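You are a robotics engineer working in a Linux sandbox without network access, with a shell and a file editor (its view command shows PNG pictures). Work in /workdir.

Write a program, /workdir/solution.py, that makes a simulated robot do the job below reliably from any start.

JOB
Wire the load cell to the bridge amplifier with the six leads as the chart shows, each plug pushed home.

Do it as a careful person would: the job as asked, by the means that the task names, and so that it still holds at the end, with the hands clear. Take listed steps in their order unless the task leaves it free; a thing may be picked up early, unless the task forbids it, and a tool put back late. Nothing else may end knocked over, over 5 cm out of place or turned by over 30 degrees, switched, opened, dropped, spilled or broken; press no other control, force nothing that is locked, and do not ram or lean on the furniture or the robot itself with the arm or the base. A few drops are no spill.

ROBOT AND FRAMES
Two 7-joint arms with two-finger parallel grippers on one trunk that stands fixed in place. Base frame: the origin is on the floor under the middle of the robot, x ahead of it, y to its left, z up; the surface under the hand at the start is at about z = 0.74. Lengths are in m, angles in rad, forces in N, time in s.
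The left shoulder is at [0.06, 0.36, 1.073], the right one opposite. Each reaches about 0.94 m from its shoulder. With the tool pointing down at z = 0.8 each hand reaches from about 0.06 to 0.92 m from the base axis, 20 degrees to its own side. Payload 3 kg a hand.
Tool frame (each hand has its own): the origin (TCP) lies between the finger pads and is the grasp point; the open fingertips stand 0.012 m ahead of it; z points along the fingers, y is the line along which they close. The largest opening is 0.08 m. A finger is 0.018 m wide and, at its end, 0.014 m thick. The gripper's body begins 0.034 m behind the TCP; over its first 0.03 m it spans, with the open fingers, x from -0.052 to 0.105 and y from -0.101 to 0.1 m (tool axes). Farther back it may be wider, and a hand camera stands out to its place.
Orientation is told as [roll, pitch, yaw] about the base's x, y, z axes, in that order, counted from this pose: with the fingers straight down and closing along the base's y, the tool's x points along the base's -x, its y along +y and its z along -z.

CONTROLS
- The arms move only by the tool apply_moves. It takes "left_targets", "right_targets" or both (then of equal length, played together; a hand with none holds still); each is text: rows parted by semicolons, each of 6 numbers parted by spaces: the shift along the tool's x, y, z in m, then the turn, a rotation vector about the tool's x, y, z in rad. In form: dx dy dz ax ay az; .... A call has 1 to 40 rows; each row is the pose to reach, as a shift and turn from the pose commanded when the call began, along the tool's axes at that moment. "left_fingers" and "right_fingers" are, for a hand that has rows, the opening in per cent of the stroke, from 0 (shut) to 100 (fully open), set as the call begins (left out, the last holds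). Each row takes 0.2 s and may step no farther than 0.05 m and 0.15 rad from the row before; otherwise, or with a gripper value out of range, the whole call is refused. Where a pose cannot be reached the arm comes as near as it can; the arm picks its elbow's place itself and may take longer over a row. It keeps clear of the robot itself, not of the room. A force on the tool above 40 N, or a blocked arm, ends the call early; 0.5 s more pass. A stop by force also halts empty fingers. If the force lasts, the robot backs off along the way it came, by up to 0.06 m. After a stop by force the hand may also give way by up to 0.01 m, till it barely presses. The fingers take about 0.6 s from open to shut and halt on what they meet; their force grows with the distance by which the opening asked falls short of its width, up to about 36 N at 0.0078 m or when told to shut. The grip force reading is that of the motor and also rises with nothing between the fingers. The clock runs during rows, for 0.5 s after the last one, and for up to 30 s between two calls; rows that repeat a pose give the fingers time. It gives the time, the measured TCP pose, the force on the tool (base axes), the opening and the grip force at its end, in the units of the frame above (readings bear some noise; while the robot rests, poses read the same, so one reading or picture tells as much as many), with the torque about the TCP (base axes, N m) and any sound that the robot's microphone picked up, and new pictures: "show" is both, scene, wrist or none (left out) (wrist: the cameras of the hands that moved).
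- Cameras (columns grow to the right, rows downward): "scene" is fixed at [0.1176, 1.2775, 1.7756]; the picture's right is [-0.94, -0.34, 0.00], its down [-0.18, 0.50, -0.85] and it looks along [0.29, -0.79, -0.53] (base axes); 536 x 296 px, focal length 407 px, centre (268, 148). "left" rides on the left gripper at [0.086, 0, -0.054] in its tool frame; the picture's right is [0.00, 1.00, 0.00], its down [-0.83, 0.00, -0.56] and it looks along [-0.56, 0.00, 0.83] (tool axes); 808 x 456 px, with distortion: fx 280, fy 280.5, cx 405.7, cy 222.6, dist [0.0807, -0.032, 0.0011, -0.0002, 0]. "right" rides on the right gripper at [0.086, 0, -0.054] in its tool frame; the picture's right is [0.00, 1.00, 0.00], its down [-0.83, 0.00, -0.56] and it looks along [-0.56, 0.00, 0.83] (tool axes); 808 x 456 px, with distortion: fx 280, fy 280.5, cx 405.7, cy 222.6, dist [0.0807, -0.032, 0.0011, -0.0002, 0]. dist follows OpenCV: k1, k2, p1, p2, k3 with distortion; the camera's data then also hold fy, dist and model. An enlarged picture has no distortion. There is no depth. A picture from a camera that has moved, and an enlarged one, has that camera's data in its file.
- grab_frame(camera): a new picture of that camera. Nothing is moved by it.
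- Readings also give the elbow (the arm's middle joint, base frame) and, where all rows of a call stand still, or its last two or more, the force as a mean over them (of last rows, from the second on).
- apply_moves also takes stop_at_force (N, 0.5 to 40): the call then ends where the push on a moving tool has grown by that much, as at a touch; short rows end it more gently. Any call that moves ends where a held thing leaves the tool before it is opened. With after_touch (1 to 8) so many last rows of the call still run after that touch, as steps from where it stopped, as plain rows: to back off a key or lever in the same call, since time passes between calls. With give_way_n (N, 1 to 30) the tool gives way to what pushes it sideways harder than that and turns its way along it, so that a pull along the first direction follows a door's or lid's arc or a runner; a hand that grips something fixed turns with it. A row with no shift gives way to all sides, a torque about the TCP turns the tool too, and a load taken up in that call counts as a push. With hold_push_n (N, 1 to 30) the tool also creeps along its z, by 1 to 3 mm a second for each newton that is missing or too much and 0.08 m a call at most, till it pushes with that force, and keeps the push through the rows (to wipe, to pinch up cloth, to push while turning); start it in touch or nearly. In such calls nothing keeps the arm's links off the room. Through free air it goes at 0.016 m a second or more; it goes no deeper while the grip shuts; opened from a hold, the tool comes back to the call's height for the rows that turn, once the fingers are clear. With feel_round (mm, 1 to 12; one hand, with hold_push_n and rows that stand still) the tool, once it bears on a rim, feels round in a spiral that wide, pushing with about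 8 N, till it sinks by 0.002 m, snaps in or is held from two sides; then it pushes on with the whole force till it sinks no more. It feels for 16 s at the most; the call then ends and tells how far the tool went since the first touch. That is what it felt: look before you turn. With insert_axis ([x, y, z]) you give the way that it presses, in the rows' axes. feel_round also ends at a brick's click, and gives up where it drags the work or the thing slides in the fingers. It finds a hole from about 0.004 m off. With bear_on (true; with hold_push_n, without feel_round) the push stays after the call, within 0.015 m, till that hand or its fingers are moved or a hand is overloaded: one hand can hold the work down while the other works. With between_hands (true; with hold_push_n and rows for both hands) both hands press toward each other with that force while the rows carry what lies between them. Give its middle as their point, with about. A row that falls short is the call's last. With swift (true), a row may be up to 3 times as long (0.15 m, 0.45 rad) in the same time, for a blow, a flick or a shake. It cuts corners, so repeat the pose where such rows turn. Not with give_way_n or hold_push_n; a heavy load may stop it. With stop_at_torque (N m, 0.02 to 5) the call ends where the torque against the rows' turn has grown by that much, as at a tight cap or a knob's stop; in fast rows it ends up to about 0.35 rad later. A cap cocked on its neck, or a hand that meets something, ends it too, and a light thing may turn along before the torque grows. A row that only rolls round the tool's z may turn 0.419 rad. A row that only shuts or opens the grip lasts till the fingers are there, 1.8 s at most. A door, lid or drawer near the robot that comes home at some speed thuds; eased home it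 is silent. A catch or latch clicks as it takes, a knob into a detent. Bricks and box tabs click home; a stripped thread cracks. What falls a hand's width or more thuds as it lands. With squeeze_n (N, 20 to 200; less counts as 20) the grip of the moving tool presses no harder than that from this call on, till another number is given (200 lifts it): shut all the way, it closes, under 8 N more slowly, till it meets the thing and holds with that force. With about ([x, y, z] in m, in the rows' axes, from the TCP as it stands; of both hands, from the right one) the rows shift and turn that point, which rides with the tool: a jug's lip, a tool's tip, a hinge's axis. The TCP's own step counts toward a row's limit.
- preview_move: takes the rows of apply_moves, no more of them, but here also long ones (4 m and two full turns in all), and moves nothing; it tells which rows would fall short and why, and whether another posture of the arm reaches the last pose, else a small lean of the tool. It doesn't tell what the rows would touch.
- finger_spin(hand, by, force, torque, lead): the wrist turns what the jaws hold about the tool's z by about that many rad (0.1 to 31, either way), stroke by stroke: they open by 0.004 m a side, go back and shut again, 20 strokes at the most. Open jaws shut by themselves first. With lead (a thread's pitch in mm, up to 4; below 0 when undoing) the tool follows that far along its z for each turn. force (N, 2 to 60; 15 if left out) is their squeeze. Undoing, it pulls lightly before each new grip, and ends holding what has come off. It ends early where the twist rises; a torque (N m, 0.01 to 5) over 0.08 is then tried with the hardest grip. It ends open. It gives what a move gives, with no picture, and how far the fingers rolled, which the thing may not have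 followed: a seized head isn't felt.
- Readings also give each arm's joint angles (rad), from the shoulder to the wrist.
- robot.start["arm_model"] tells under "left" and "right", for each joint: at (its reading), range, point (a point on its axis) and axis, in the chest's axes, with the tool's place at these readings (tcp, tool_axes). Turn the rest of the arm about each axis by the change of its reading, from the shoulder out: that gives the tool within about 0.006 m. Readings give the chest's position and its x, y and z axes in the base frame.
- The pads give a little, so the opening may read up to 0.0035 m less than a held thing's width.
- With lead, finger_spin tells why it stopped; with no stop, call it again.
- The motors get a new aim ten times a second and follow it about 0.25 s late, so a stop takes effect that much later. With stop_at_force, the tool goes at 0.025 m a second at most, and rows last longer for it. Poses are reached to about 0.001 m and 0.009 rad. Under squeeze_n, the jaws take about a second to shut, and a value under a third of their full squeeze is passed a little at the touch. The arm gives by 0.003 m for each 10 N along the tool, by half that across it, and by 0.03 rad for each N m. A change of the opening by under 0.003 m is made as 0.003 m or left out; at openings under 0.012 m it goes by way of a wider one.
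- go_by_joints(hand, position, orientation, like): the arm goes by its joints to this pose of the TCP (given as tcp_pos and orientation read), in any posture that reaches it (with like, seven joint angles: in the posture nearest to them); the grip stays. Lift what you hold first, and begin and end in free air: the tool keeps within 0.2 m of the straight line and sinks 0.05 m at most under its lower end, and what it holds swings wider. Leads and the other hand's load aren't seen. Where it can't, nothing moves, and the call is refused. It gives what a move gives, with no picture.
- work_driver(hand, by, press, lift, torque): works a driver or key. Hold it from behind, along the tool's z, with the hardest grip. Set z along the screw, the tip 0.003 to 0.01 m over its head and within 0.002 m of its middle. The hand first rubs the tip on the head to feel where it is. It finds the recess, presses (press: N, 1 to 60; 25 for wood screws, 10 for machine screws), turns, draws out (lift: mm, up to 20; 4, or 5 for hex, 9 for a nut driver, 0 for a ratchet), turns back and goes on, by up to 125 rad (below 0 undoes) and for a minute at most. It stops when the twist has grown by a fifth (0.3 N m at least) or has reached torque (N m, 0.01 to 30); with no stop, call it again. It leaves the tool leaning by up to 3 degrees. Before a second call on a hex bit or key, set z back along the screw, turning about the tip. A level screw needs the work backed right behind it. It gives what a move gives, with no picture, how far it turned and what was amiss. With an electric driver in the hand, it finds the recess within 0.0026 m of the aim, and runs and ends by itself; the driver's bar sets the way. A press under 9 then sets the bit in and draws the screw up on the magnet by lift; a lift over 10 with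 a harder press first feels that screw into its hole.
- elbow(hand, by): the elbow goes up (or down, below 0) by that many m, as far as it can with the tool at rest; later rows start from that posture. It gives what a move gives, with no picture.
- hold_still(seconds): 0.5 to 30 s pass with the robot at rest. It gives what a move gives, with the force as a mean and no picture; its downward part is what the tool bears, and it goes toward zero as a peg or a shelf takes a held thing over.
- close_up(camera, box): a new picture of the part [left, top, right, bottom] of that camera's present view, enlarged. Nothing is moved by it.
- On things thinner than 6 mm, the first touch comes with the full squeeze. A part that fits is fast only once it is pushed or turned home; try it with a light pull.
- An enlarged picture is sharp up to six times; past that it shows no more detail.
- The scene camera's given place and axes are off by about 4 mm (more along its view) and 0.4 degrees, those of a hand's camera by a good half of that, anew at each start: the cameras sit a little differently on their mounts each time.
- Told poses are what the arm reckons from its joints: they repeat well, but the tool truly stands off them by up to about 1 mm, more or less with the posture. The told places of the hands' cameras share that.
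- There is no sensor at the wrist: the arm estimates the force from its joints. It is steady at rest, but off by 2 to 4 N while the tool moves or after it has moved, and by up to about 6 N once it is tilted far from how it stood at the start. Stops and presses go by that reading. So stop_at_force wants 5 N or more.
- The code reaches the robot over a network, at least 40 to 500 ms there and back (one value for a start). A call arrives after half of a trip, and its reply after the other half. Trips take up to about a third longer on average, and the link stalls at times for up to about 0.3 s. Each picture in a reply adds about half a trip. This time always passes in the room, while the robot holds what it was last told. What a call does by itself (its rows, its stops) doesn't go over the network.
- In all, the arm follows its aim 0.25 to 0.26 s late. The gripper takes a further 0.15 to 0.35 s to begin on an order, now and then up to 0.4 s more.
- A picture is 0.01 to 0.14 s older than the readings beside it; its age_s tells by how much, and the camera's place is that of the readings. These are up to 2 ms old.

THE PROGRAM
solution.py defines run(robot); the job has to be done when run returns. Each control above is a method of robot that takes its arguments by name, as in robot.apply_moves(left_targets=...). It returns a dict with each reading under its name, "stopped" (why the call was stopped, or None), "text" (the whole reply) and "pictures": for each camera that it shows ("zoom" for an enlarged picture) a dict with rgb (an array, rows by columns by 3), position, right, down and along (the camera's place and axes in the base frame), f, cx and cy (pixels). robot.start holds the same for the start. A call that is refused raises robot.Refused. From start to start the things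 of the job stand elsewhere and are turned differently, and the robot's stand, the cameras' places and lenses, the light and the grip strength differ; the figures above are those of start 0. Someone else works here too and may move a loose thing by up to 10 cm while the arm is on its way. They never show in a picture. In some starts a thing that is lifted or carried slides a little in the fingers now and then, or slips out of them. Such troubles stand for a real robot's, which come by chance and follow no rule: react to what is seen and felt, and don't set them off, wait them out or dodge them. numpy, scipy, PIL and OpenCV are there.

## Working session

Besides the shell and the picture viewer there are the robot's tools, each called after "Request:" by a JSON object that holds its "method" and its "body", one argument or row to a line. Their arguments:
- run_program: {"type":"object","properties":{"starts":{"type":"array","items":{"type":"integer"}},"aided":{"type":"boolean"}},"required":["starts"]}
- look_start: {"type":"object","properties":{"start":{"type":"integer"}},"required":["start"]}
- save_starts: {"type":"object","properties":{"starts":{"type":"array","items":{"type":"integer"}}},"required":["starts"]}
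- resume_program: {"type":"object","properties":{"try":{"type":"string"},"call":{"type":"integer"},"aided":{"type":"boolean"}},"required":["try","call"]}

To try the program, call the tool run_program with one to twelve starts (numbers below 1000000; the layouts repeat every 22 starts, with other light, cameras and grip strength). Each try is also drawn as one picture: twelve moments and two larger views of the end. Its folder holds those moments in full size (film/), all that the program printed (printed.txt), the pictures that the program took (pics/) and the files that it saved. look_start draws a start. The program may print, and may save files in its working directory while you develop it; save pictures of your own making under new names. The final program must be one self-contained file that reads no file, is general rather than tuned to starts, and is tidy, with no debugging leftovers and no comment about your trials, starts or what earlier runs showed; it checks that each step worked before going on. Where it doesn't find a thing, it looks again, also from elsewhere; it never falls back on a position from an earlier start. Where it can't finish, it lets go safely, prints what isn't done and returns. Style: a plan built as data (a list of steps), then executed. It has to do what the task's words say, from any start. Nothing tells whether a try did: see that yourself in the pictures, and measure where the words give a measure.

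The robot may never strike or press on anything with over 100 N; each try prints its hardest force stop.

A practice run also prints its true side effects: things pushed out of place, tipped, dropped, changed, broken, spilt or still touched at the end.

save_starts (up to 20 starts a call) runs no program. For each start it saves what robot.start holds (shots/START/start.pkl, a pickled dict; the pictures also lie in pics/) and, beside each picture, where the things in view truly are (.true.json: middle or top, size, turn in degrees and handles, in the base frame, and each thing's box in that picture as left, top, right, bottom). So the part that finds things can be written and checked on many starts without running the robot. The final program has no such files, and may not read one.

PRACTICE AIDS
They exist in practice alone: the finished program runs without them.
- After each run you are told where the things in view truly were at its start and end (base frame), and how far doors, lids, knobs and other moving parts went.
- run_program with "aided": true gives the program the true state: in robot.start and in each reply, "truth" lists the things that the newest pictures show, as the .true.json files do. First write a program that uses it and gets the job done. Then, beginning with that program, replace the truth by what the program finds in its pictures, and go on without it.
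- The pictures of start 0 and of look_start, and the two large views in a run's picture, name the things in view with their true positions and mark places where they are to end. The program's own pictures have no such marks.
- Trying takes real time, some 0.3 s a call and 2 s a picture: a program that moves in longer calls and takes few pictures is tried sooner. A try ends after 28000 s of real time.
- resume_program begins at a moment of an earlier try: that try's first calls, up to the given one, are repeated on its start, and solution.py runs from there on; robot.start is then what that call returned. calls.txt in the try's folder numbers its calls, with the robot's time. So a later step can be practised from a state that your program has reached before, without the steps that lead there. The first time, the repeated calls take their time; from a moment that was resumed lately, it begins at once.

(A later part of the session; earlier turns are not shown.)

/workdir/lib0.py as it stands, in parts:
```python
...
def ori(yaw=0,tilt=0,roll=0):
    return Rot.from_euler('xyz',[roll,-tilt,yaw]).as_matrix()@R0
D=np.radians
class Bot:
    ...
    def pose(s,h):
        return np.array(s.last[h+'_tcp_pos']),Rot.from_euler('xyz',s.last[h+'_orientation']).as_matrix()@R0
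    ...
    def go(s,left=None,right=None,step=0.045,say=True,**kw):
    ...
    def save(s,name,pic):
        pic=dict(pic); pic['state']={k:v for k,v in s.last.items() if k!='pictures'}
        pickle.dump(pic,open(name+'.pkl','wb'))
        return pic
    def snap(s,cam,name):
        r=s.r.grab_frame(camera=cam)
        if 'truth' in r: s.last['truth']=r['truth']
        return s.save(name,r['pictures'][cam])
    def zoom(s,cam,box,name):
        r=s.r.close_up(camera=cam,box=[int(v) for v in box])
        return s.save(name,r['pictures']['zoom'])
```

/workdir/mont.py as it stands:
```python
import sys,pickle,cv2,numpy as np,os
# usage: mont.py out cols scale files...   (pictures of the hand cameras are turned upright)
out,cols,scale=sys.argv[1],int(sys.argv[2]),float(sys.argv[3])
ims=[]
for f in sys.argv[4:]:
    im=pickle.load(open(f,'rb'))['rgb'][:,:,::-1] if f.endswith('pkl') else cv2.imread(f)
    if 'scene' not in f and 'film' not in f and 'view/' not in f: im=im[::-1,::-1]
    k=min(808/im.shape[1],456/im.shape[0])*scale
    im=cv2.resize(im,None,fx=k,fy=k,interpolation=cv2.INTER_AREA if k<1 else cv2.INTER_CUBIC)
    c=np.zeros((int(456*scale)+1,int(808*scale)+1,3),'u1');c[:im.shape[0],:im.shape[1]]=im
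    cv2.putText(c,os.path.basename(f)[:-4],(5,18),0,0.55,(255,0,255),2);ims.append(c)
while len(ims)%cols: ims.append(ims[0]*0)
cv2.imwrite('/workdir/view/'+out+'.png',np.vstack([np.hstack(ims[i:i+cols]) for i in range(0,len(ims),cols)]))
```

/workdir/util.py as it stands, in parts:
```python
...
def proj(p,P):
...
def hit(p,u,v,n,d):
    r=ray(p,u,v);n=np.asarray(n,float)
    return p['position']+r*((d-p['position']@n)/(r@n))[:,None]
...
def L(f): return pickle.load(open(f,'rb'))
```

View /workdir/view/a.png

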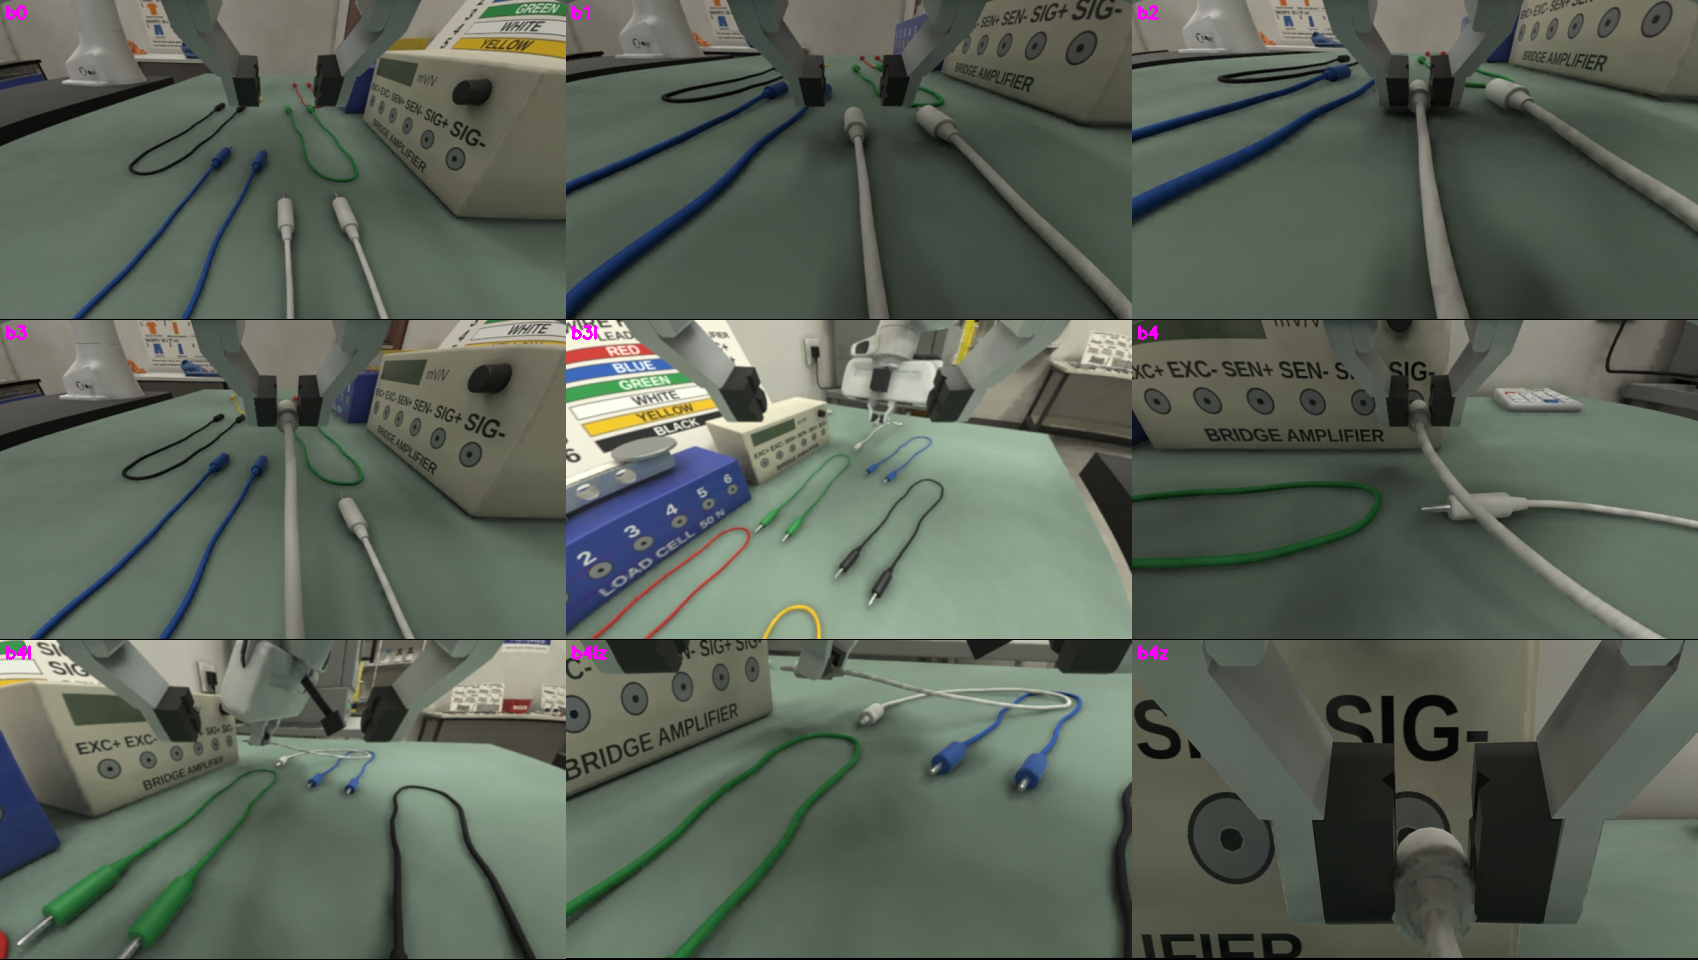

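```bash
cd /workdir; python3 - <<'E'
from util import *
np.set_printoptions(precision=4,suppress=True)
for f in ['b4','b4l','b4lz','b3l']:
    p=L(f'runs/004_start2/{f}.pkl')
    for t in p['state'].get('truth',[]):
        if 'lead' not in t['name'] and ('plug' not in t['name'] or 'white' in t['name']): print(f,t)
d='runs/003_start2/'
c=L(d+'a_cellz.pkl');a=L(d+'a_ampz.pkl')
E
cat runs/004_start2/calls.txt | tail -7
```

```text
b4 {'name': 'white plug', 'centre': [0.703, -0.212, 0.781], 'size': [0.012, 0.012, 0.051], 'yaw': 89.0, 'tilt': 90, 'foot_top_z': [0.775, 0.788]}
b4 {'name': 'white plug', 'centre': [0.666, -0.237, 0.746], 'size': [0.012, 0.012, 0.051], 'yaw': -178.0, 'tilt': 90, 'foot_top_z': [0.74, 0.752]}
b4 {'name': 'bridge amplifier', 'centre': [0.797, -0.118, 0.793], 'size': [0.236, 0.112, 0.107], 'yaw': -91.0, 'tilt': 0, 'foot_top_z': [0.74, 0.847]}
b4 {'name': 'load cell stand', 'centre': [0.776, 0.152, 0.8], 'size': [0.236, 0.1, 0.121], 'yaw': -87.0, 'tilt': 0, 'foot_top_z': [0.74, 0.861]}
b4l {'name': 'white plug', 'centre': [0.703, -0.212, 0.781], 'size': [0.012, 0.012, 0.051], 'yaw': 89.0, 'tilt': 90, 'foot_top_z': [0.775, 0.787]}
b4l {'name': 'white plug', 'centre': [0.666, -0.237, 0.746], 'size': [0.012, 0.012, 0.051], 'yaw': -178.0, 'tilt': 90, 'foot_top_z': [0.74, 0.752]}
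b4l {'name': 'bridge amplifier', 'centre': [0.797, -0.118, 0.793], 'size': [0.236, 0.112, 0.107], 'yaw': -91.0, 'tilt': 0, 'foot_top_z': [0.74, 0.847]}
b4l {'name': 'load cell stand', 'centre': [0.776, 0.152, 0.8], 'size': [0.236, 0.1, 0.121], 'yaw': -87.0, 'tilt': 0, 'foot_top_z': [0.74, 0.861]}
b4lz {'name': 'white plug', 'centre': [0.703, -0.212, 0.781], 'size': [0.012, 0.012, 0.051], 'yaw': 89.0, 'tilt': 90, 'foot_top_z': [0.775, 0.787]}
b4lz {'name': 'white plug', 'centre': [0.666, -0.237, 0.746], 'size': [0.012, 0.012, 0.051], 'yaw': -178.0, 'tilt': 90, 'foot_top_z': [0.74, 0.752]}
b4lz {'name': 'bridge amplifier', 'centre': [0.797, -0.118, 0.793], 'size': [0.236, 0.112, 0.107], 'yaw': -91.0, 'tilt': 0, 'foot_top_z': [0.74, 0.847]}
b4lz {'name': 'load cell stand', 'centre': [0.776, 0.152, 0.8], 'size': [0.236, 0.1, 0.121], 'yaw': -87.0, 'tilt': 0, 'foot_top_z': [0.74, 0.861]}
b3l {'name': 'white plug', 'centre': [0.619, -0.239, 0.816], 'size': [0.012, 0.012, 0.051], 'yaw': -165.0, 'tilt': 90, 'foot_top_z': [0.81, 0.822]}
b3l {'name': 'white plug', 'centre': [0.666, -0.237, 0.746], 'size': [0.012, 0.012, 0.051], 'yaw': -177.0, 'tilt': 90, 'foot_top_z': [0.739, 0.753]}
b3l {'name': 'bridge amplifier', 'centre': [0.797, -0.118, 0.793], 'size': [0.236, 0.112, 0.107], 'yaw': -91.0, 'tilt': 0, 'foot_top_z': [0.74, 0.847]}
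b3l {'name': 'load cell stand', 'centre': [0.776, 0.152, 0.8], 'size': [0.236, 0.1, 0.121], 'yaw': -87.0, 'tilt': 0, 'foot_top_z': [0.74, 0.861]}
11 11.9 s grab_frame
12 12.2 s grab_frame
13 15.6 s apply_moves
14 15.7 s grab_frame
15 15.9 s grab_frame
16 16.1 s close_up
17 16.4 s close_up
```

```bash
cd /workdir; python3 - <<'E'
from util import *
np.set_printoptions(precision=4,suppress=True)
d='runs/003_start2/'
c=L(d+'a_cellz.pkl');a=L(d+'a_ampz.pkl')
n=np.array([np.cos(np.radians(-1)),np.sin(np.radians(-1)),0])
for x,y in [(893,654),(1023,654),(1154,655),(1286,655),(1418,656)]:
    print(hit(a,807-(x-809),454-(y-457),n,n@[0.753,-0.118,0]))
n=np.array([np.cos(np.radians(3)),np.sin(np.radians(3)),0])
for x,y in [(910,244),(1064,240),(1216,236),(1364,232)]:
    print(hit(c,807-(x-809),454-(y),n,n@[0.776,0.152,0]-0.05))
E
cat util.py lib0.py > solution.py; cat >> solution.py <<'E'
def tr(b):
    r=b.r.grab_frame(camera='right')
    print('   ',[(t['name'],t['centre'],t.get('yaw'),t.get('tilt')) for t in r['truth'] if t['name'] in('white plug','bridge amplifier')])
def run(robot):
    b=Bot(robot)
    b.last=robot.hold_still(seconds=0.5)
    T=D(25);R=ori(D(-1),T)
    b.go(right=([0.708,-0.2100,0.7905],R),left=([0.63,-0.06,0.85],ori(D(-65),D(30))))
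    b.zoom('right',[330,290,480,420],'c0z')
    b.zoom('left',[330,240,490,340],'c0lz')
    for i in range(13):
        r=b.go(right=([0.710+0.002*i,-0.2100,0.7905],R),stop_at_force=25)
        print([l for l in r['text'].split('\n') if not l.startswith(('left','right','chest','time'))])
        tr(b)
        if abs(r['right_wrist_force'][0])>28: break
    b.zoom('right',[330,290,480,420],'c1z')
    b.zoom('left',[330,240,490,340],'c1lz')
    b.snap('left','c1l')
    b.go(right=(None,None),right_fingers=25)
    p,_=b.pose('right')
    b.go(right=(p+[-0.015,0,0.04],R))
    b.snap('left','c2l');b.snap('right','c2');b.zoom('left',[330,240,490,340],'c2lz');tr(b)
E
```

```text
[[ 0.7539 -0.0637  0.7788]]
[[ 0.7533 -0.1009  0.7792]]
[[ 0.7526 -0.1382  0.7792]]
[[ 0.752  -0.1754  0.7795]]
[[ 0.7514 -0.2124  0.7796]]
[[0.7249 0.1713 0.7797]]
[[0.7269 0.1331 0.7796]]
[[0.7289 0.0948 0.7795]]
[[0.7309 0.0568 0.7794]]
```

Request:
{"method": "resume_program", "body": {
  "try": "004_start2",
  "call": 17,
  "aided": true
}}

```text
start 2: the program ran to its end; ended at 40 s after 39 calls; force stops 0; side effects: none; picture: runs/005_start2/film.png
truly, at the start (base frame, m): red lead middle [0.674, 0.193, 0.742]; red plug middle [0.64, 0.331, 0.746], turned 26.0 degrees; red plug middle [0.686, 0.335, 0.746], turned -179.0 degrees; blue lead middle [0.546, -0.29, 0.742]; blue plug middle [0.544, -0.149, 0.746], turned 10.0 degrees; blue plug middle [0.589, -0.155, 0.746], turned 168.0 degrees; green lead middle [0.663, -0.084, 0.742]; green plug middle [0.62, 0.051, 0.746], turned -176.0 degrees; green plug middle [0.666, 0.058, 0.746], turned -177.0 degrees; white lead middle [0.651, -0.378, 0.742]; white plug middle [0.619, -0.24, 0.746], turned 180.0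 degrees; white plug middle [0.665, -0.237, 0.746], turned 178.0 degrees; yellow lead middle [0.505, 0.222, 0.742]; yellow plug middle [0.437, 0.347, 0.746], turned -173.0 degrees; yellow plug middle [0.481, 0.362, 0.746], turned 25.0 degrees; black lead middle [0.481, -0.077, 0.742]
truly, at the end (base frame, m): blue lead middle [0.546, -0.29, 0.742]; blue plug middle [0.544, -0.149, 0.746], turned 10.0 degrees; blue plug middle [0.589, -0.155, 0.746], turned 166.0 degrees; green lead middle [0.663, -0.084, 0.742]; green plug middle [0.62, 0.051, 0.746], turned -176.0 degrees; green plug middle [0.666, 0.058, 0.746], turned -177.0 degrees; white lead middle [0.615, -0.296, 0.751]; white plug middle [0.744, -0.212, 0.78], turned -93.0 degrees; white plug middle [0.666, -0.237, 0.746], turned -178.0 degrees; yellow lead middle [0.505, 0.222, 0.742]; black lead middle [0.481, -0.077, 0.742]; black plug middle [0.478, 0.064, 0.746], turned 168.0 degrees; bridge amplifier middle [0.799, -0.119, 0.793], turned -89.0 degrees; load cell stand middle [0.776, 0.152, 0.8], turned -87.0 degrees; wiring chart middle [0.974, -0.001, 0.873], turned -92.0 degrees; calculator middle [0.968, -0.425, 0.75], turned -102.0 degrees
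q [0.71, 0.817, -0.408, 1.897, 0.822, 0.117, -0.302] None
[]
    [('white plug', [0.732, -0.21, 0.78], 140.0, 89), ('white plug', [0.666, -0.237, 0.746], -178.0, 90)]
t 27.6 right [0.7215, -0.2096, 0.7905] [0.004, -0.437, -0.017] F [-5.1, 1.4, -4.2] w 0.0105 28.9 q [0.693, 0.813, -0.393, 1.894, 0.827, 0.115, -0.318] None
[]
    [('white plug', [0.733, -0.21, 0.78], 126.0, 89), ('white plug', [0.666, -0.237, 0.746], -178.0, 90)]
t 28.7 right [0.7229, -0.2097, 0.7903] [0.005, -0.434, -0.018] F [-8.7, 2.7, -3.5] w 0.0105 28.7 q [0.684, 0.813, -0.387, 1.888, 0.81, 0.117, -0.304] None
[]
    [('white plug', [0.735, -0.21, 0.78], 129.0, 89), ('white plug', [0.666, -0.237, 0.746], -178.0, 90)]
t 29.8 right [0.7259, -0.2094, 0.7902] [0.004, -0.436, -0.018] F [-9.1, 4.0, -3.7] w 0.0105 28.6 q [0.688, 0.822, -0.393, 1.878, 0.806, 0.122, -0.297] None
[]
    [('white plug', [0.738, -0.21, 0.78], 129.0, 89), ('white plug', [0.666, -0.237, 0.746], -178.0, 90)]
t 30.9 right [0.7278, -0.2094, 0.7903] [-0.007, -0.434, -0.014] F [-9.5, 3.4, -3.4] w 0.0105 29.0 q [0.677, 0.82, -0.387, 1.88, 0.738, 0.117, -0.241] None
['heard: snap']
    [('white plug', [0.74, -0.21, 0.78], 155.0, 89), ('white plug', [0.666, -0.237, 0.746], -178.0, 90)]
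t 31.9 right [0.7282, -0.2097, 0.7904] [0.0, -0.437, -0.018] F [-14.2, 4.4, -3.6] w 0.0105 28.8 q [0.663, 0.819, -0.372, 1.878, 0.744, 0.11, -0.251] None
[]
    [('white plug', [0.74, -0.21, 0.78], 154.0, 89), ('white plug', [0.666, -0.237, 0.746], -178.0, 90)]
t 33.0 right [0.7321, -0.211, 0.7909] [0.0, -0.438, -0.019] F [-16.2, 1.8, -3.7] w 0.0105 29.0 q [0.663, 0.826, -0.38, 1.866, 0.738, 0.122, -0.244] None
[]
    [('white plug', [0.743, -0.211, 0.78], -141.0, 89), ('white plug', [0.666, -0.237, 0.746], -178.0, 90)]
t 34.1 right [0.7331, -0.2113, 0.791] [0.0, -0.429, -0.023] F [-17.9, 0.1, -2.7] w 0.0105 28.9 q [0.668, 0.829, -0.389, 1.857, 0.733, 0.138, -0.234] None
[]
    [('white plug', [0.744, -0.211, 0.78], -123.0, 89), ('white plug', [0.666, -0.237, 0.746], -178.0, 90)]
t 37.1 right [0.7332, -0.2112, 0.7911] [0.0, -0.429, -0.021] F [-2.7, -0.1, -2.9] w 0.0205 0.1 q [0.667, 0.827, -0.389, 1.859, 0.733, 0.136, -0.236] None
t 38.7 right [0.7238, -0.2131, 0.8319] [0.002, -0.449, -0.023] F [-0.5, -0.6, -1.3] w 0.0205 0.0 q [0.723, 0.721, -0.442, 1.948, 0.707, 0.143, -0.22] None
    [('white plug', [0.744, -0.212, 0.78], -93.0, 90), ('white plug', [0.666, -0.237, 0.746], -178.0, 90), ('bridge amplifier', [0.799, -0.119, 0.793], -89.0, 0)]
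```

```bash
cd /workdir; cd runs/$(ls runs | tail -1); python3 ../../mont.py a 3 0.6 c*.pkl
```

```text
(no output)
```

View /workdir/view/a.png

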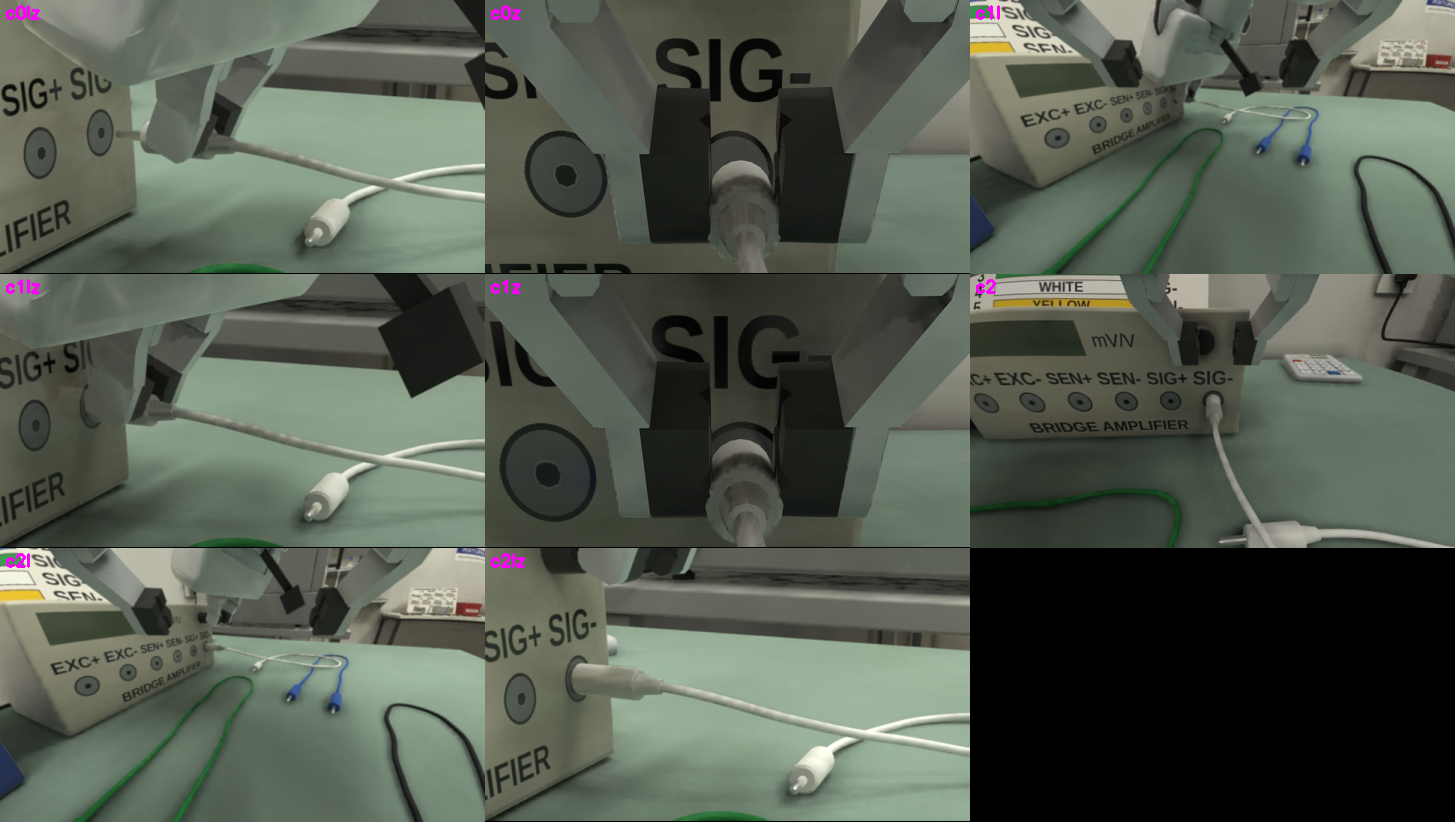

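```bash
cd /workdir
cut -c1-150 runs/005_start2/printed.txt | head -24; python3 - <<'E'
from util import *
p=L('runs/005_start2/c2.pkl')
for t in p['state']['truth']:
    if 'lead' not in t['name'] and 'plug' not in t['name']: print(t)
E
```

```text
t 19.8 left [0.6136, -0.04, 0.8432] [-0.003, -0.526, -1.162] F [2.1, 0.5, -1.2] w 0.08 0.0 q [0.253, 0.66, 0.407, 1.967, 0.459, 0.138, -1.079] None
t 19.8 right [0.7073, -0.2101, 0.7899] [-0.002, -0.438, -0.017] F [-0.3, 1.1, -1.7] w 0.0105 28.8 q [0.731, 0.799, -0.408, 1.936, 0.902, 0.098, -0.37]
t 21.1 right [0.71, -0.2099, 0.7908] [-0.002, -0.438, -0.017] F [0.4, 0.6, -4.4] w 0.0105 28.9 q [0.735, 0.803, -0.415, 1.927, 0.897, 0.106, -0.365] N
[]
    [('white plug', [0.722, -0.21, 0.781], 97.0, 90), ('white plug', [0.666, -0.237, 0.746], -178.0, 90)]
t 22.2 right [0.7125, -0.2108, 0.7898] [0.002, -0.429, -0.019] F [-0.5, 1.3, -2.3] w 0.0105 29.0 q [0.73, 0.808, -0.419, 1.916, 0.892, 0.12, -0.361] N
[]
    [('white plug', [0.724, -0.21, 0.78], 114.0, 89), ('white plug', [0.666, -0.237, 0.746], -178.0, 90)]
t 23.3 right [0.7134, -0.2097, 0.7909] [-0.003, -0.438, -0.018] F [-1.7, -0.1, -1.8] w 0.0105 28.8 q [0.735, 0.81, -0.421, 1.913, 0.89, 0.113, -0.358]
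[]
    [('white plug', [0.726, -0.21, 0.781], 95.0, 90), ('white plug', [0.666, -0.237, 0.746], -178.0, 90)]
t 24.4 right [0.7158, -0.2096, 0.7901] [0.007, -0.44, -0.022] F [-2.6, 0.7, -1.6] w 0.0105 29.5 q [0.719, 0.812, -0.407, 1.906, 0.897, 0.112, -0.367] 
[]
    [('white plug', [0.728, -0.21, 0.78], 94.0, 90), ('white plug', [0.666, -0.237, 0.746], -178.0, 90)]
t 25.4 right [0.7179, -0.2098, 0.7905] [-0.002, -0.433, -0.005] F [-4.4, 1.2, -3.3] w 0.0105 28.8 q [0.696, 0.806, -0.391, 1.906, 0.826, 0.112, -0.326
[]
    [('white plug', [0.73, -0.21, 0.781], 136.0, 89), ('white plug', [0.666, -0.237, 0.746], -178.0, 90)]
t 26.6 right [0.7203, -0.2093, 0.7903] [-0.005, -0.437, -0.017] F [-3.6, 1.1, -4.5] w 0.0105 28.7 q [0.71, 0.817, -0.408, 1.897, 0.822, 0.117, -0.302]
[]
    [('white plug', [0.732, -0.21, 0.78], 140.0, 89), ('white plug', [0.666, -0.237, 0.746], -178.0, 90)]
t 27.6 right [0.7215, -0.2096, 0.7905] [0.004, -0.437, -0.017] F [-5.1, 1.4, -4.2] w 0.0105 28.9 q [0.693, 0.813, -0.393, 1.894, 0.827, 0.115, -0.318]
[]
    [('white plug', [0.733, -0.21, 0.78], 126.0, 89), ('white plug', [0.666, -0.237, 0.746], -178.0, 90)]
t 28.7 right [0.7229, -0.2097, 0.7903] [0.005, -0.434, -0.018] F [-8.7, 2.7, -3.5] w 0.0105 28.7 q [0.684, 0.813, -0.387, 1.888, 0.81, 0.117, -0.304] 
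{'name': 'bridge amplifier', 'centre': [0.799, -0.119, 0.793], 'size': [0.236, 0.112, 0.107], 'yaw': -89.0, 'tilt': 0, 'foot_top_z': [0.74, 0.847]}
{'name': 'load cell stand', 'centre': [0.776, 0.152, 0.8], 'size': [0.236, 0.1, 0.121], 'yaw': -87.0, 'tilt': 0, 'foot_top_z': [0.74, 0.861]}
{'name': 'wiring chart', 'centre': [0.974, -0.001, 0.873], 'size': [0.42, 0.193, 0.265], 'yaw': -92.0, 'tilt': 0, 'foot_top_z': [0.74, 1.005]}
```

```bash
cd /workdir; cat util.py lib0.py > solution.py; cat >> solution.py <<'E'
def tr(b,name=None):
    r=b.r.grab_frame(camera='right')
    if name: b.save(name,r['pictures']['right'])
    return r['truth']
def short(T): return [(t['name'][:8],t['centre'],t.get('yaw'),t.get('tilt'),t.get('foot_top_z')[0]) for t in T if t['name'] in('load cell stand',)]
def run(robot):
    b=Bot(robot)
    T=robot.start['truth']
    pl=sorted([np.array(t['centre']) for t in T if t['name']=='red plug'],key=lambda c:c[0])
    ld=[t for t in T if t['name']=='red lead'][0]
    c=pl[0]; e=min([np.array(ld['corners'][0]),np.array(ld['corners'][-1])],key=lambda e:np.linalg.norm(e-c))
    d=c-e;d[2]=0;d/=np.linalg.norm(d)
    yaw=np.arctan2(d[1],d[0])-np.pi
    R=ori(yaw,0); g=c-d*0.004; g[2]=0.7535
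    b.go(left=(g+[0,0,0.12],R),right=([0.68,0.0,0.95],ori(D(40),D(10))),left_fingers=35,say=False)
    print(short(tr(b,'d0')))
    b.go(left=(g,R),step=0.02,say=False)
    b.go(left=(None,None),left_fingers=0,say=False)
    r=b.go(left=(g+[0,0,0.01],R),say=False)
    print(r['left_grip_width'],r['left_wrist_force'])
    d=np.array([-0.75,0.66,0])
    for i in range(1,11):
        r=b.go(left=(g+[0,0,0.01]+d*0.025*i,R),stop_at_force=12,step=0.005,say=False)
        print(i,r['left_wrist_force'],r['left_grip_width'],(r['stopped'] or '')[:30],short(tr(b,'d%d'%(i//5))) if i%5==0 else '')
E
```

```text
(no output)
```

Request:
{"method": "run_program", "body": {
  "starts": [0,3,21],
  "aided": true
}}

```text
start 0: the program ran to its end; ended at 21 s after 17 calls; force stops 0; side effects: lc red lead a is still touched; picture: runs/006_start0/film.png
truly, at the start (base frame, m): red lead middle [0.766, 0.161, 0.742]; red plug middle [0.667, 0.263, 0.746], turned 41.0 degrees; red plug middle [0.705, 0.289, 0.746], turned -150.0 degrees; blue lead middle [0.507, -0.464, 0.742]; blue plug middle [0.511, -0.322, 0.746], turned 7.0 degrees; blue plug middle [0.557, -0.331, 0.746], turned 165.0 degrees; green lead middle [0.547, -0.172, 0.743]; green plug middle [0.506, -0.036, 0.746], turned 9.0 degrees; green plug middle [0.551, -0.032, 0.746], turned 8.0 degrees; white lead middle [0.683, -0.475, 0.742]; white plug middle [0.645, -0.338, 0.746], turned -178.0 degrees; white plug middle [0.691, -0.333, 0.746], turned -180.0 degrees; yellow lead middle [0.593, 0.114, 0.742]; yellow plug middle [0.553, 0.25, 0.746], turned 169.0 degrees; yellow plug middle [0.598, 0.256, 0.746], turned 15.0 degrees; black lead middle [0.607, -0.149, 0.742]
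truly, at the end (base frame, m): red lead middle [0.756, 0.168, 0.744]; red plug middle [0.643, 0.275, 0.758], turned 79.0 degrees; red plug middle [0.705, 0.289, 0.746], turned 62.0 degrees; blue lead middle [0.507, -0.464, 0.742]; blue plug middle [0.511, -0.322, 0.746], turned 7.0 degrees; blue plug middle [0.557, -0.331, 0.746], turned 165.0 degrees; green lead middle [0.547, -0.172, 0.743]; green plug middle [0.506, -0.036, 0.746], turned 9.0 degrees; green plug middle [0.551, -0.032, 0.746], turned 8.0 degrees; white lead middle [0.683, -0.475, 0.742]; white plug middle [0.645, -0.338, 0.746], turned -178.0 degrees; white plug middle [0.691, -0.333, 0.746], turned -180.0 degrees; yellow lead middle [0.593, 0.114, 0.742]; yellow plug middle [0.553, 0.25, 0.746], turned 169.0 degrees; yellow plug middle [0.598, 0.256, 0.746], turned 15.0 degrees; black lead middle [0.607, -0.149, 0.742]
[]
0.0105 [1.0, -3.1, -1.5]
1 [4.1, -7.7, 0.3] 0.0105 stopped in row 5 (left hand):  
2 [3.0, -4.9, -1.7] 0.0105 stopped in row 4 (left hand):  
3 [4.6, -7.8, -1.8] 0.0105 stopped in row 4 (left hand):  
4 [3.5, -5.4, -0.6] 0.0105 stopped in row 4 (left hand):  
5 [4.5, -7.7, -0.5] 0.0105 stopped in row 4 (left hand):  []
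6 [3.0, -5.6, 1.0] 0.0105 stopped in row 4 (left hand):  
7 [4.8, -6.5, -0.8] 0.0105 stopped in row 4 (left hand):  
8 [3.0, -6.0, -0.9] 0.0105 stopped in row 4 (left hand):  
9 [3.6, -6.2, -1.8] 0.0105 stopped in row 3 (left hand):  
10 [4.4, -6.9, -2.6] 0.0105 stopped in row 3 (left hand):  []

start 3: the program ran to its end; ended at 23 s after 17 calls; force stops 0; side effects: lc red lead a is still touched; picture: runs/006_start3/film.png
truly, at the start (base frame, m): red lead middle [0.819, 0.136, 0.742]; red plug middle [0.748, 0.258, 0.746], turned 23.0 degrees; red plug middle [0.791, 0.275, 0.746], turned -163.0 degrees; blue lead middle [0.57, -0.404, 0.742]; blue plug middle [0.504, -0.279, 0.746], turned 162.0 degrees; blue plug middle [0.547, -0.264, 0.746], turned 9.0 degrees; green lead middle [0.697, -0.157, 0.742]; green plug middle [0.639, -0.027, 0.746], turned -168.0 degrees; green plug middle [0.684, -0.015, 0.746], turned -166.0 degrees; white lead middle [0.696, -0.382, 0.742]; white plug middle [0.609, -0.27, 0.746], turned -155.0 degrees; white plug middle [0.649, -0.248, 0.746], turned -157.0 degrees; yellow lead middle [0.636, 0.208, 0.742]; yellow plug middle [0.567, 0.324, 0.746], turned -153.0 degrees; yellow plug middle [0.605, 0.349, 0.746], turned 38.0 degrees; black lead middle [0.533, -0.183, 0.742]
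truly, at the end (base frame, m): red lead middle [0.809, 0.146, 0.743]; red plug middle [0.705, 0.265, 0.758], turned 4.0 degrees; red plug middle [0.791, 0.277, 0.746], turned -155.0 degrees; blue lead middle [0.57, -0.404, 0.742]; blue plug middle [0.504, -0.279, 0.746], turned 162.0 degrees; blue plug middle [0.547, -0.264, 0.746], turned 9.0 degrees; green lead middle [0.697, -0.157, 0.742]; green plug middle [0.639, -0.027, 0.746], turned -168.0 degrees; green plug middle [0.684, -0.015, 0.746], turned -166.0 degrees; white lead middle [0.696, -0.382, 0.742]; white plug middle [0.609, -0.27, 0.746], turned -155.0 degrees; white plug middle [0.649, -0.248, 0.746], turned -157.0 degrees; yellow lead middle [0.636, 0.208, 0.742]; yellow plug middle [0.567, 0.324, 0.746], turned -153.0 degrees; yellow plug middle [0.605, 0.349, 0.746], turned 38.0 degrees; black lead middle [0.533, -0.183, 0.742]
[]
0.0106 [1.1, -2.0, 0.2]
1 [2.7, -3.9, -0.7] 0.0106 stopped in row 4 (left hand):  
2 [2.9, -4.2, -0.3] 0.0106 stopped in row 4 (left hand):  
3 [3.5, -3.8, -1.0] 0.0106 stopped in row 4 (left hand):  
4 [3.2, -2.9, -0.5] 0.0106 stopped in row 4 (left hand):  
5 [2.8, -3.6, -1.5] 0.0106 stopped in row 4 (left hand):  []
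6 [2.5, -3.1, 0.9] 0.0106 stopped in row 3 (left hand):  
7 [2.0, -3.0, -0.2] 0.0106 stopped in row 4 (left hand):  
8 [1.9, -4.0, 0.1] 0.0106 stopped in row 3 (left hand):  
9 [2.4, -5.2, -0.4] 0.0106 stopped in row 3 (left hand):  
10 [2.9, -4.1, -0.2] 0.0106 stopped in row 3 (left hand):  []

start 21: the program ran to its end; ended at 21 s after 17 calls; force stops 0; side effects: lc red lead a is still touched; picture: runs/006_start21/film.png
truly, at the start (base frame, m): red lead middle [0.79, 0.085, 0.742]; red plug middle [0.742, 0.218, 0.746], turned 16.0 degrees; red plug middle [0.788, 0.226, 0.746], turned -176.0 degrees; blue lead middle [0.552, -0.339, 0.742]; blue plug middle [0.505, -0.206, 0.746], turned 29.0 degrees; blue plug middle [0.551, -0.197, 0.746], turned -173.0 degrees; green lead middle [0.657, -0.162, 0.742]; green plug middle [0.626, -0.023, 0.746], turned 177.0 degrees; green plug middle [0.672, -0.02, 0.746], turned 174.0 degrees; white lead middle [0.645, -0.443, 0.743]; white plug middle [0.626, -0.303, 0.746], turned -172.0 degrees; white plug middle [0.672, -0.304, 0.746], turned 167.0 degrees; yellow lead middle [0.468, 0.131, 0.742]; yellow plug middle [0.506, 0.268, 0.746], turned 143.0 degrees; yellow plug middle [0.548, 0.248, 0.746], turned -19.0 degrees; black lead middle [0.63, -0.283, 0.743]
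truly, at the end (base frame, m): red lead middle [0.781, 0.092, 0.743]; red plug middle [0.69, 0.219, 0.756], turned -24.0 degrees; red plug middle [0.787, 0.229, 0.746], turned -175.0 degrees; blue lead middle [0.552, -0.339, 0.742]; blue plug middle [0.505, -0.206, 0.746], turned 29.0 degrees; blue plug middle [0.551, -0.197, 0.746], turned -173.0 degrees; green lead middle [0.657, -0.162, 0.742]; green plug middle [0.626, -0.023, 0.746], turned 177.0 degrees; green plug middle [0.672, -0.02, 0.746], turned 174.0 degrees; white lead middle [0.645, -0.443, 0.743]; white plug middle [0.626, -0.303, 0.746], turned -172.0 degrees; white plug middle [0.672, -0.304, 0.746], turned 167.0 degrees; yellow lead middle [0.468, 0.131, 0.742]; yellow plug middle [0.506, 0.268, 0.746], turned 143.0 degrees; yellow plug middle [0.548, 0.248, 0.746], turned -19.0 degrees; black lead middle [0.63, -0.283, 0.743]
[]
0.0105 [-1.5, -1.7, 0.1]
1 [0.0, -4.4, -1.0] 0.0105 stopped in row 5 (left hand):  
2 [0.9, -5.7, -0.5] 0.0105 stopped in row 4 (left hand):  
3 [0.1, -4.1, -0.9] 0.0105 stopped in row 5 (left hand):  
4 [0.9, -6.9, -1.4] 0.0105 stopped in row 4 (left hand):  
5 [0.2, -3.6, -0.9] 0.0105 stopped in row 4 (left hand):  []
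6 [-0.3, -4.4, -1.4] 0.0105 stopped in row 4 (left hand):  
7 [2.0, -6.2, -1.9] 0.0105 stopped in row 3 (left hand):  
8 [2.1, -3.2, 0.4] 0.0105 stopped in row 4 (left hand):  
9 [4.0, -5.9, -2.0] 0.0105 stopped in row 4 (left hand):  
10 [1.4, -1.5, -1.2] 0.0105 stopped in row 3 (left hand):  []
```

```bash
cd /workdir; python3 mont.py a 3 0.6 $(for d in $(ls runs | tail -3); do ls runs/$d/d?.pkl; done)
```

```text
(no output)
```

View /workdir/view/a.png

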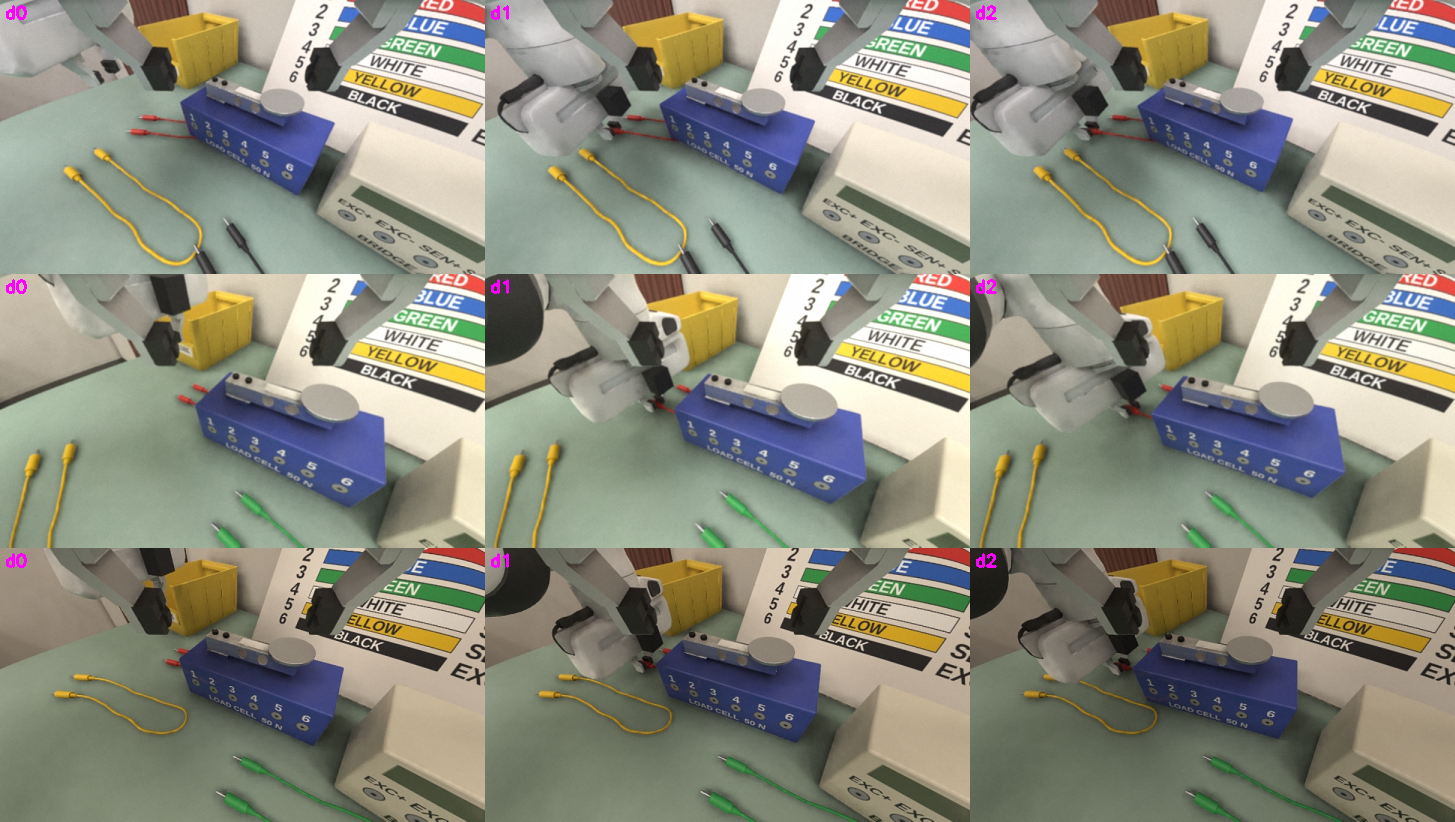

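```bash
cd /workdir; cat util.py lib0.py > solution.py; cat >> solution.py <<'E'
def short(T): return [(t['name'][:8],t['centre'],t.get('yaw'),t.get('tilt'),t.get('foot_top_z')) for t in T if t['name'] in('load cell stand','bridge amplifier')]
def zat(b,pic,cam,P,name,w=140):
    u,v=proj(pic,P);u=np.clip(u,w/2,808-w/2);v=np.clip(v,w*.282,456-w*.282)
    r=b.r.close_up(camera=cam,box=[int(x) for x in (u-w/2,v-w*.282,u+w/2,v+w*.282)])
    b.save(name,r['pictures']['zoom']);print(len(r['truth']),short(r['truth']))
def run(robot):
    b=Bot(robot)
    T=robot.start['truth']
    c=np.mean([np.array(t['centre']) for t in T if t['name']=='red plug'],0)
    b.go(left=([0.66,c[1]-0.02,0.80],ori(D(-25),D(30))),right=([0.68,-0.15,0.80],ori(D(0),D(30))))
    p=b.snap('left','e0');q=b.snap('right','e2')
    zat(b,p,'left',[0.755,c[1]-0.09,0.745],'e1',260)
E
```

```text
(no output)
```

Request:
{"method": "run_program", "body": {
  "starts": [0,3,5],
  "aided": true
}}

```text
start 0: the program ran to its end; ended at 4 s after 4 calls; force stops 0; side effects: none; picture: runs/007_start0/film.png
truly, at the start (base frame, m): red lead middle [0.766, 0.161, 0.742]; red plug middle [0.667, 0.263, 0.746], turned 41.0 degrees; red plug middle [0.705, 0.289, 0.746], turned -150.0 degrees; blue lead middle [0.507, -0.464, 0.742]; blue plug middle [0.511, -0.322, 0.746], turned 7.0 degrees; blue plug middle [0.557, -0.331, 0.746], turned 165.0 degrees; green lead middle [0.547, -0.172, 0.743]; green plug middle [0.506, -0.036, 0.746], turned 9.0 degrees; green plug middle [0.551, -0.032, 0.746], turned 8.0 degrees; white lead middle [0.683, -0.475, 0.742]; white plug middle [0.645, -0.338, 0.746], turned -178.0 degrees; white plug middle [0.691, -0.333, 0.746], turned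 -180.0 degrees; yellow lead middle [0.593, 0.114, 0.742]; yellow plug middle [0.553, 0.25, 0.746], turned 169.0 degrees; yellow plug middle [0.598, 0.256, 0.746], turned 15.0 degrees; black lead middle [0.607, -0.149, 0.742]
truly, at the end (base frame, m): red lead middle [0.766, 0.161, 0.742]; red plug middle [0.667, 0.263, 0.746], turned 41.0 degrees; red plug middle [0.705, 0.289, 0.746], turned -150.0 degrees; green lead middle [0.547, -0.172, 0.743]; white lead middle [0.683, -0.475, 0.742]; white plug middle [0.645, -0.338, 0.746], turned -178.0 degrees; white plug middle [0.691, -0.333, 0.746], turned -180.0 degrees; yellow lead middle [0.593, 0.114, 0.742]; yellow plug middle [0.553, 0.25, 0.746], turned 169.0 degrees; yellow plug middle [0.598, 0.256, 0.746], turned 15.0 degrees; black lead middle [0.607, -0.149, 0.742]; black plug middle [0.608, -0.008, 0.746], turned 168.0 degrees; black plug middle [0.653, -0.014, 0.746], turned 159.0 degrees; bridge amplifier middle [0.797, -0.199, 0.793], turned -87.0 degrees; load cell stand middle [0.792, 0.068, 0.802], turned -84.0 degrees; wiring chart middle [0.981, -0.084, 0.873], turned -89.0 degrees
t 3.1 left [0.6601, 0.2542, 0.8002] [0.0, -0.527, -0.434] F [0.8, -1.4, 0.4] w 0.08 0.1 q [-0.194, 0.644, 0.36, 2.255, 0.093, -0.222, -0.487] None
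t 3.1 right [0.6805, -0.1519, 0.8002] [0.002, -0.525, -0.002] F [-0.5, 0.7, -0.1] w 0.08 0.0 q [0.642, 0.71, -0.382, 2.061, -0.499, -0.096, 0.918] None
16 [('bridge a', [0.797, -0.199, 0.793], -87.0, 0, [0.74, 0.847]), ('load cel', [0.792, 0.068, 0.802], -84.0, 1, [0.74, 0.863])]

start 3: the program ran to its end; ended at 4 s after 4 calls; force stops 0; side effects: none; picture: runs/007_start3/film.png
truly, at the start (base frame, m): red lead middle [0.819, 0.136, 0.742]; red plug middle [0.748, 0.258, 0.746], turned 23.0 degrees; red plug middle [0.791, 0.275, 0.746], turned -163.0 degrees; blue lead middle [0.57, -0.404, 0.742]; blue plug middle [0.504, -0.279, 0.746], turned 162.0 degrees; blue plug middle [0.547, -0.264, 0.746], turned 9.0 degrees; green lead middle [0.697, -0.157, 0.742]; green plug middle [0.639, -0.027, 0.746], turned -168.0 degrees; green plug middle [0.684, -0.015, 0.746], turned -166.0 degrees; white lead middle [0.696, -0.382, 0.742]; white plug middle [0.609, -0.27, 0.746], turned -155.0 degrees; white plug middle [0.649, -0.248, 0.746], turned -157.0 degrees; yellow lead middle [0.636, 0.208, 0.742]; yellow plug middle [0.567, 0.324, 0.746], turned -153.0 degrees; yellow plug middle [0.605, 0.349, 0.746], turned 38.0 degrees; black lead middle [0.533, -0.183, 0.742]
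truly, at the end (base frame, m): red lead middle [0.819, 0.136, 0.742]; red plug middle [0.748, 0.258, 0.746], turned 23.0 degrees; red plug middle [0.791, 0.275, 0.746], turned -163.0 degrees; blue lead middle [0.57, -0.404, 0.742]; green lead middle [0.697, -0.157, 0.742]; green plug middle [0.639, -0.027, 0.746], turned -168.0 degrees; green plug middle [0.684, -0.015, 0.746], turned -166.0 degrees; white lead middle [0.696, -0.382, 0.742]; white plug middle [0.609, -0.27, 0.746], turned -155.0 degrees; white plug middle [0.649, -0.248, 0.746], turned -157.0 degrees; yellow lead middle [0.636, 0.208, 0.742]; yellow plug middle [0.605, 0.349, 0.746], turned 38.0 degrees; black lead middle [0.533, -0.183, 0.742]; black plug middle [0.49, -0.047, 0.746], turned -179.0 degrees; black plug middle [0.536, -0.041, 0.746], turned 179.0 degrees; bridge amplifier middle [0.781, -0.227, 0.794], turned -87.0 degrees
t 2.8 left [0.6599, 0.2461, 0.8002] [-0.003, -0.525, -0.434] F [-0.5, 2.0, 2.9] w 0.08 0.1 q [-0.159, 0.639, 0.316, 2.253, -0.023, -0.218, -0.36] None
t 2.8 right [0.6796, -0.1503, 0.8006] [0.002, -0.52, -0.004] F [-0.1, 0.9, -0.4] w 0.08 0.0 q [0.639, 0.705, -0.375, 2.059, -0.511, -0.087, 0.93] None
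16 []

start 5: the program ran to its end; ended at 4 s after 4 calls; force stops 0; side effects: none; picture: runs/007_start5/film.png
truly, at the start (base frame, m): red lead middle [0.825, 0.226, 0.775]; red plug middle [0.797, 0.349, 0.746], turned 7.0 degrees; red plug middle [0.844, 0.355, 0.746], turned -175.0 degrees; blue lead middle [0.697, -0.447, 0.744]; blue plug middle [0.601, -0.34, 0.746], turned 15.0 degrees; blue plug middle [0.64, -0.318, 0.746], turned 22.0 degrees; green lead middle [0.773, -0.098, 0.742]; green plug middle [0.696, 0.021, 0.746], turned -159.0 degrees; green plug middle [0.738, 0.039, 0.746], turned -161.0 degrees; white lead middle [0.67, -0.39, 0.743]; white plug middle [0.675, -0.245, 0.746], turned 161.0 degrees; white plug middle [0.721, -0.262, 0.746], turned 7.0 degrees; yellow lead middle [0.647, 0.161, 0.742]; yellow plug middle [0.578, 0.285, 0.746], turned -172.0 degrees; yellow plug middle [0.621, 0.3, 0.746], turned 26.0 degrees; black lead middle [0.623, -0.139, 0.742]
truly, at the end (base frame, m): red lead middle [0.825, 0.226, 0.775]; red plug middle [0.797, 0.349, 0.746], turned 7.0 degrees; red plug middle [0.844, 0.355, 0.746], turned -175.0 degrees; blue lead middle [0.697, -0.447, 0.744]; blue plug middle [0.601, -0.34, 0.746], turned 15.0 degrees; blue plug middle [0.64, -0.318, 0.746], turned 22.0 degrees; green lead middle [0.773, -0.098, 0.742]; green plug middle [0.696, 0.021, 0.746], turned -159.0 degrees; green plug middle [0.738, 0.039, 0.746], turned -161.0 degrees; white lead middle [0.67, -0.39, 0.743]; white plug middle [0.675, -0.245, 0.746], turned 161.0 degrees; white plug middle [0.721, -0.262, 0.746], turned 7.0 degrees; yellow lead middle [0.647, 0.161, 0.742]; yellow plug middle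 [0.578, 0.285, 0.746], turned -172.0 degrees; yellow plug middle [0.621, 0.3, 0.746], turned 26.0 degrees; black lead middle [0.623, -0.139, 0.742]
t 3.2 left [0.6596, 0.3319, 0.7999] [0.0, -0.522, -0.433] F [-2.0, -0.8, -0.8] w 0.0799 0.0 q [-0.468, 0.658, 0.52, 2.269, 0.264, -0.185, -0.817] None
t 3.2 right [0.6794, -0.1497, 0.8002] [0.0, -0.523, 0.0] F [0.9, -2.4, -0.2] w 0.0799 0.1 q [0.616, 0.707, -0.375, 2.037, -0.684, -0.08, 1.082] None
16 []
```

```bash
cd /workdir; python3 mont.py a 3 0.7 $(for d in $(ls runs | tail -3); do ls runs/$d/e?.pkl; done)
```

```text
(no output)
```

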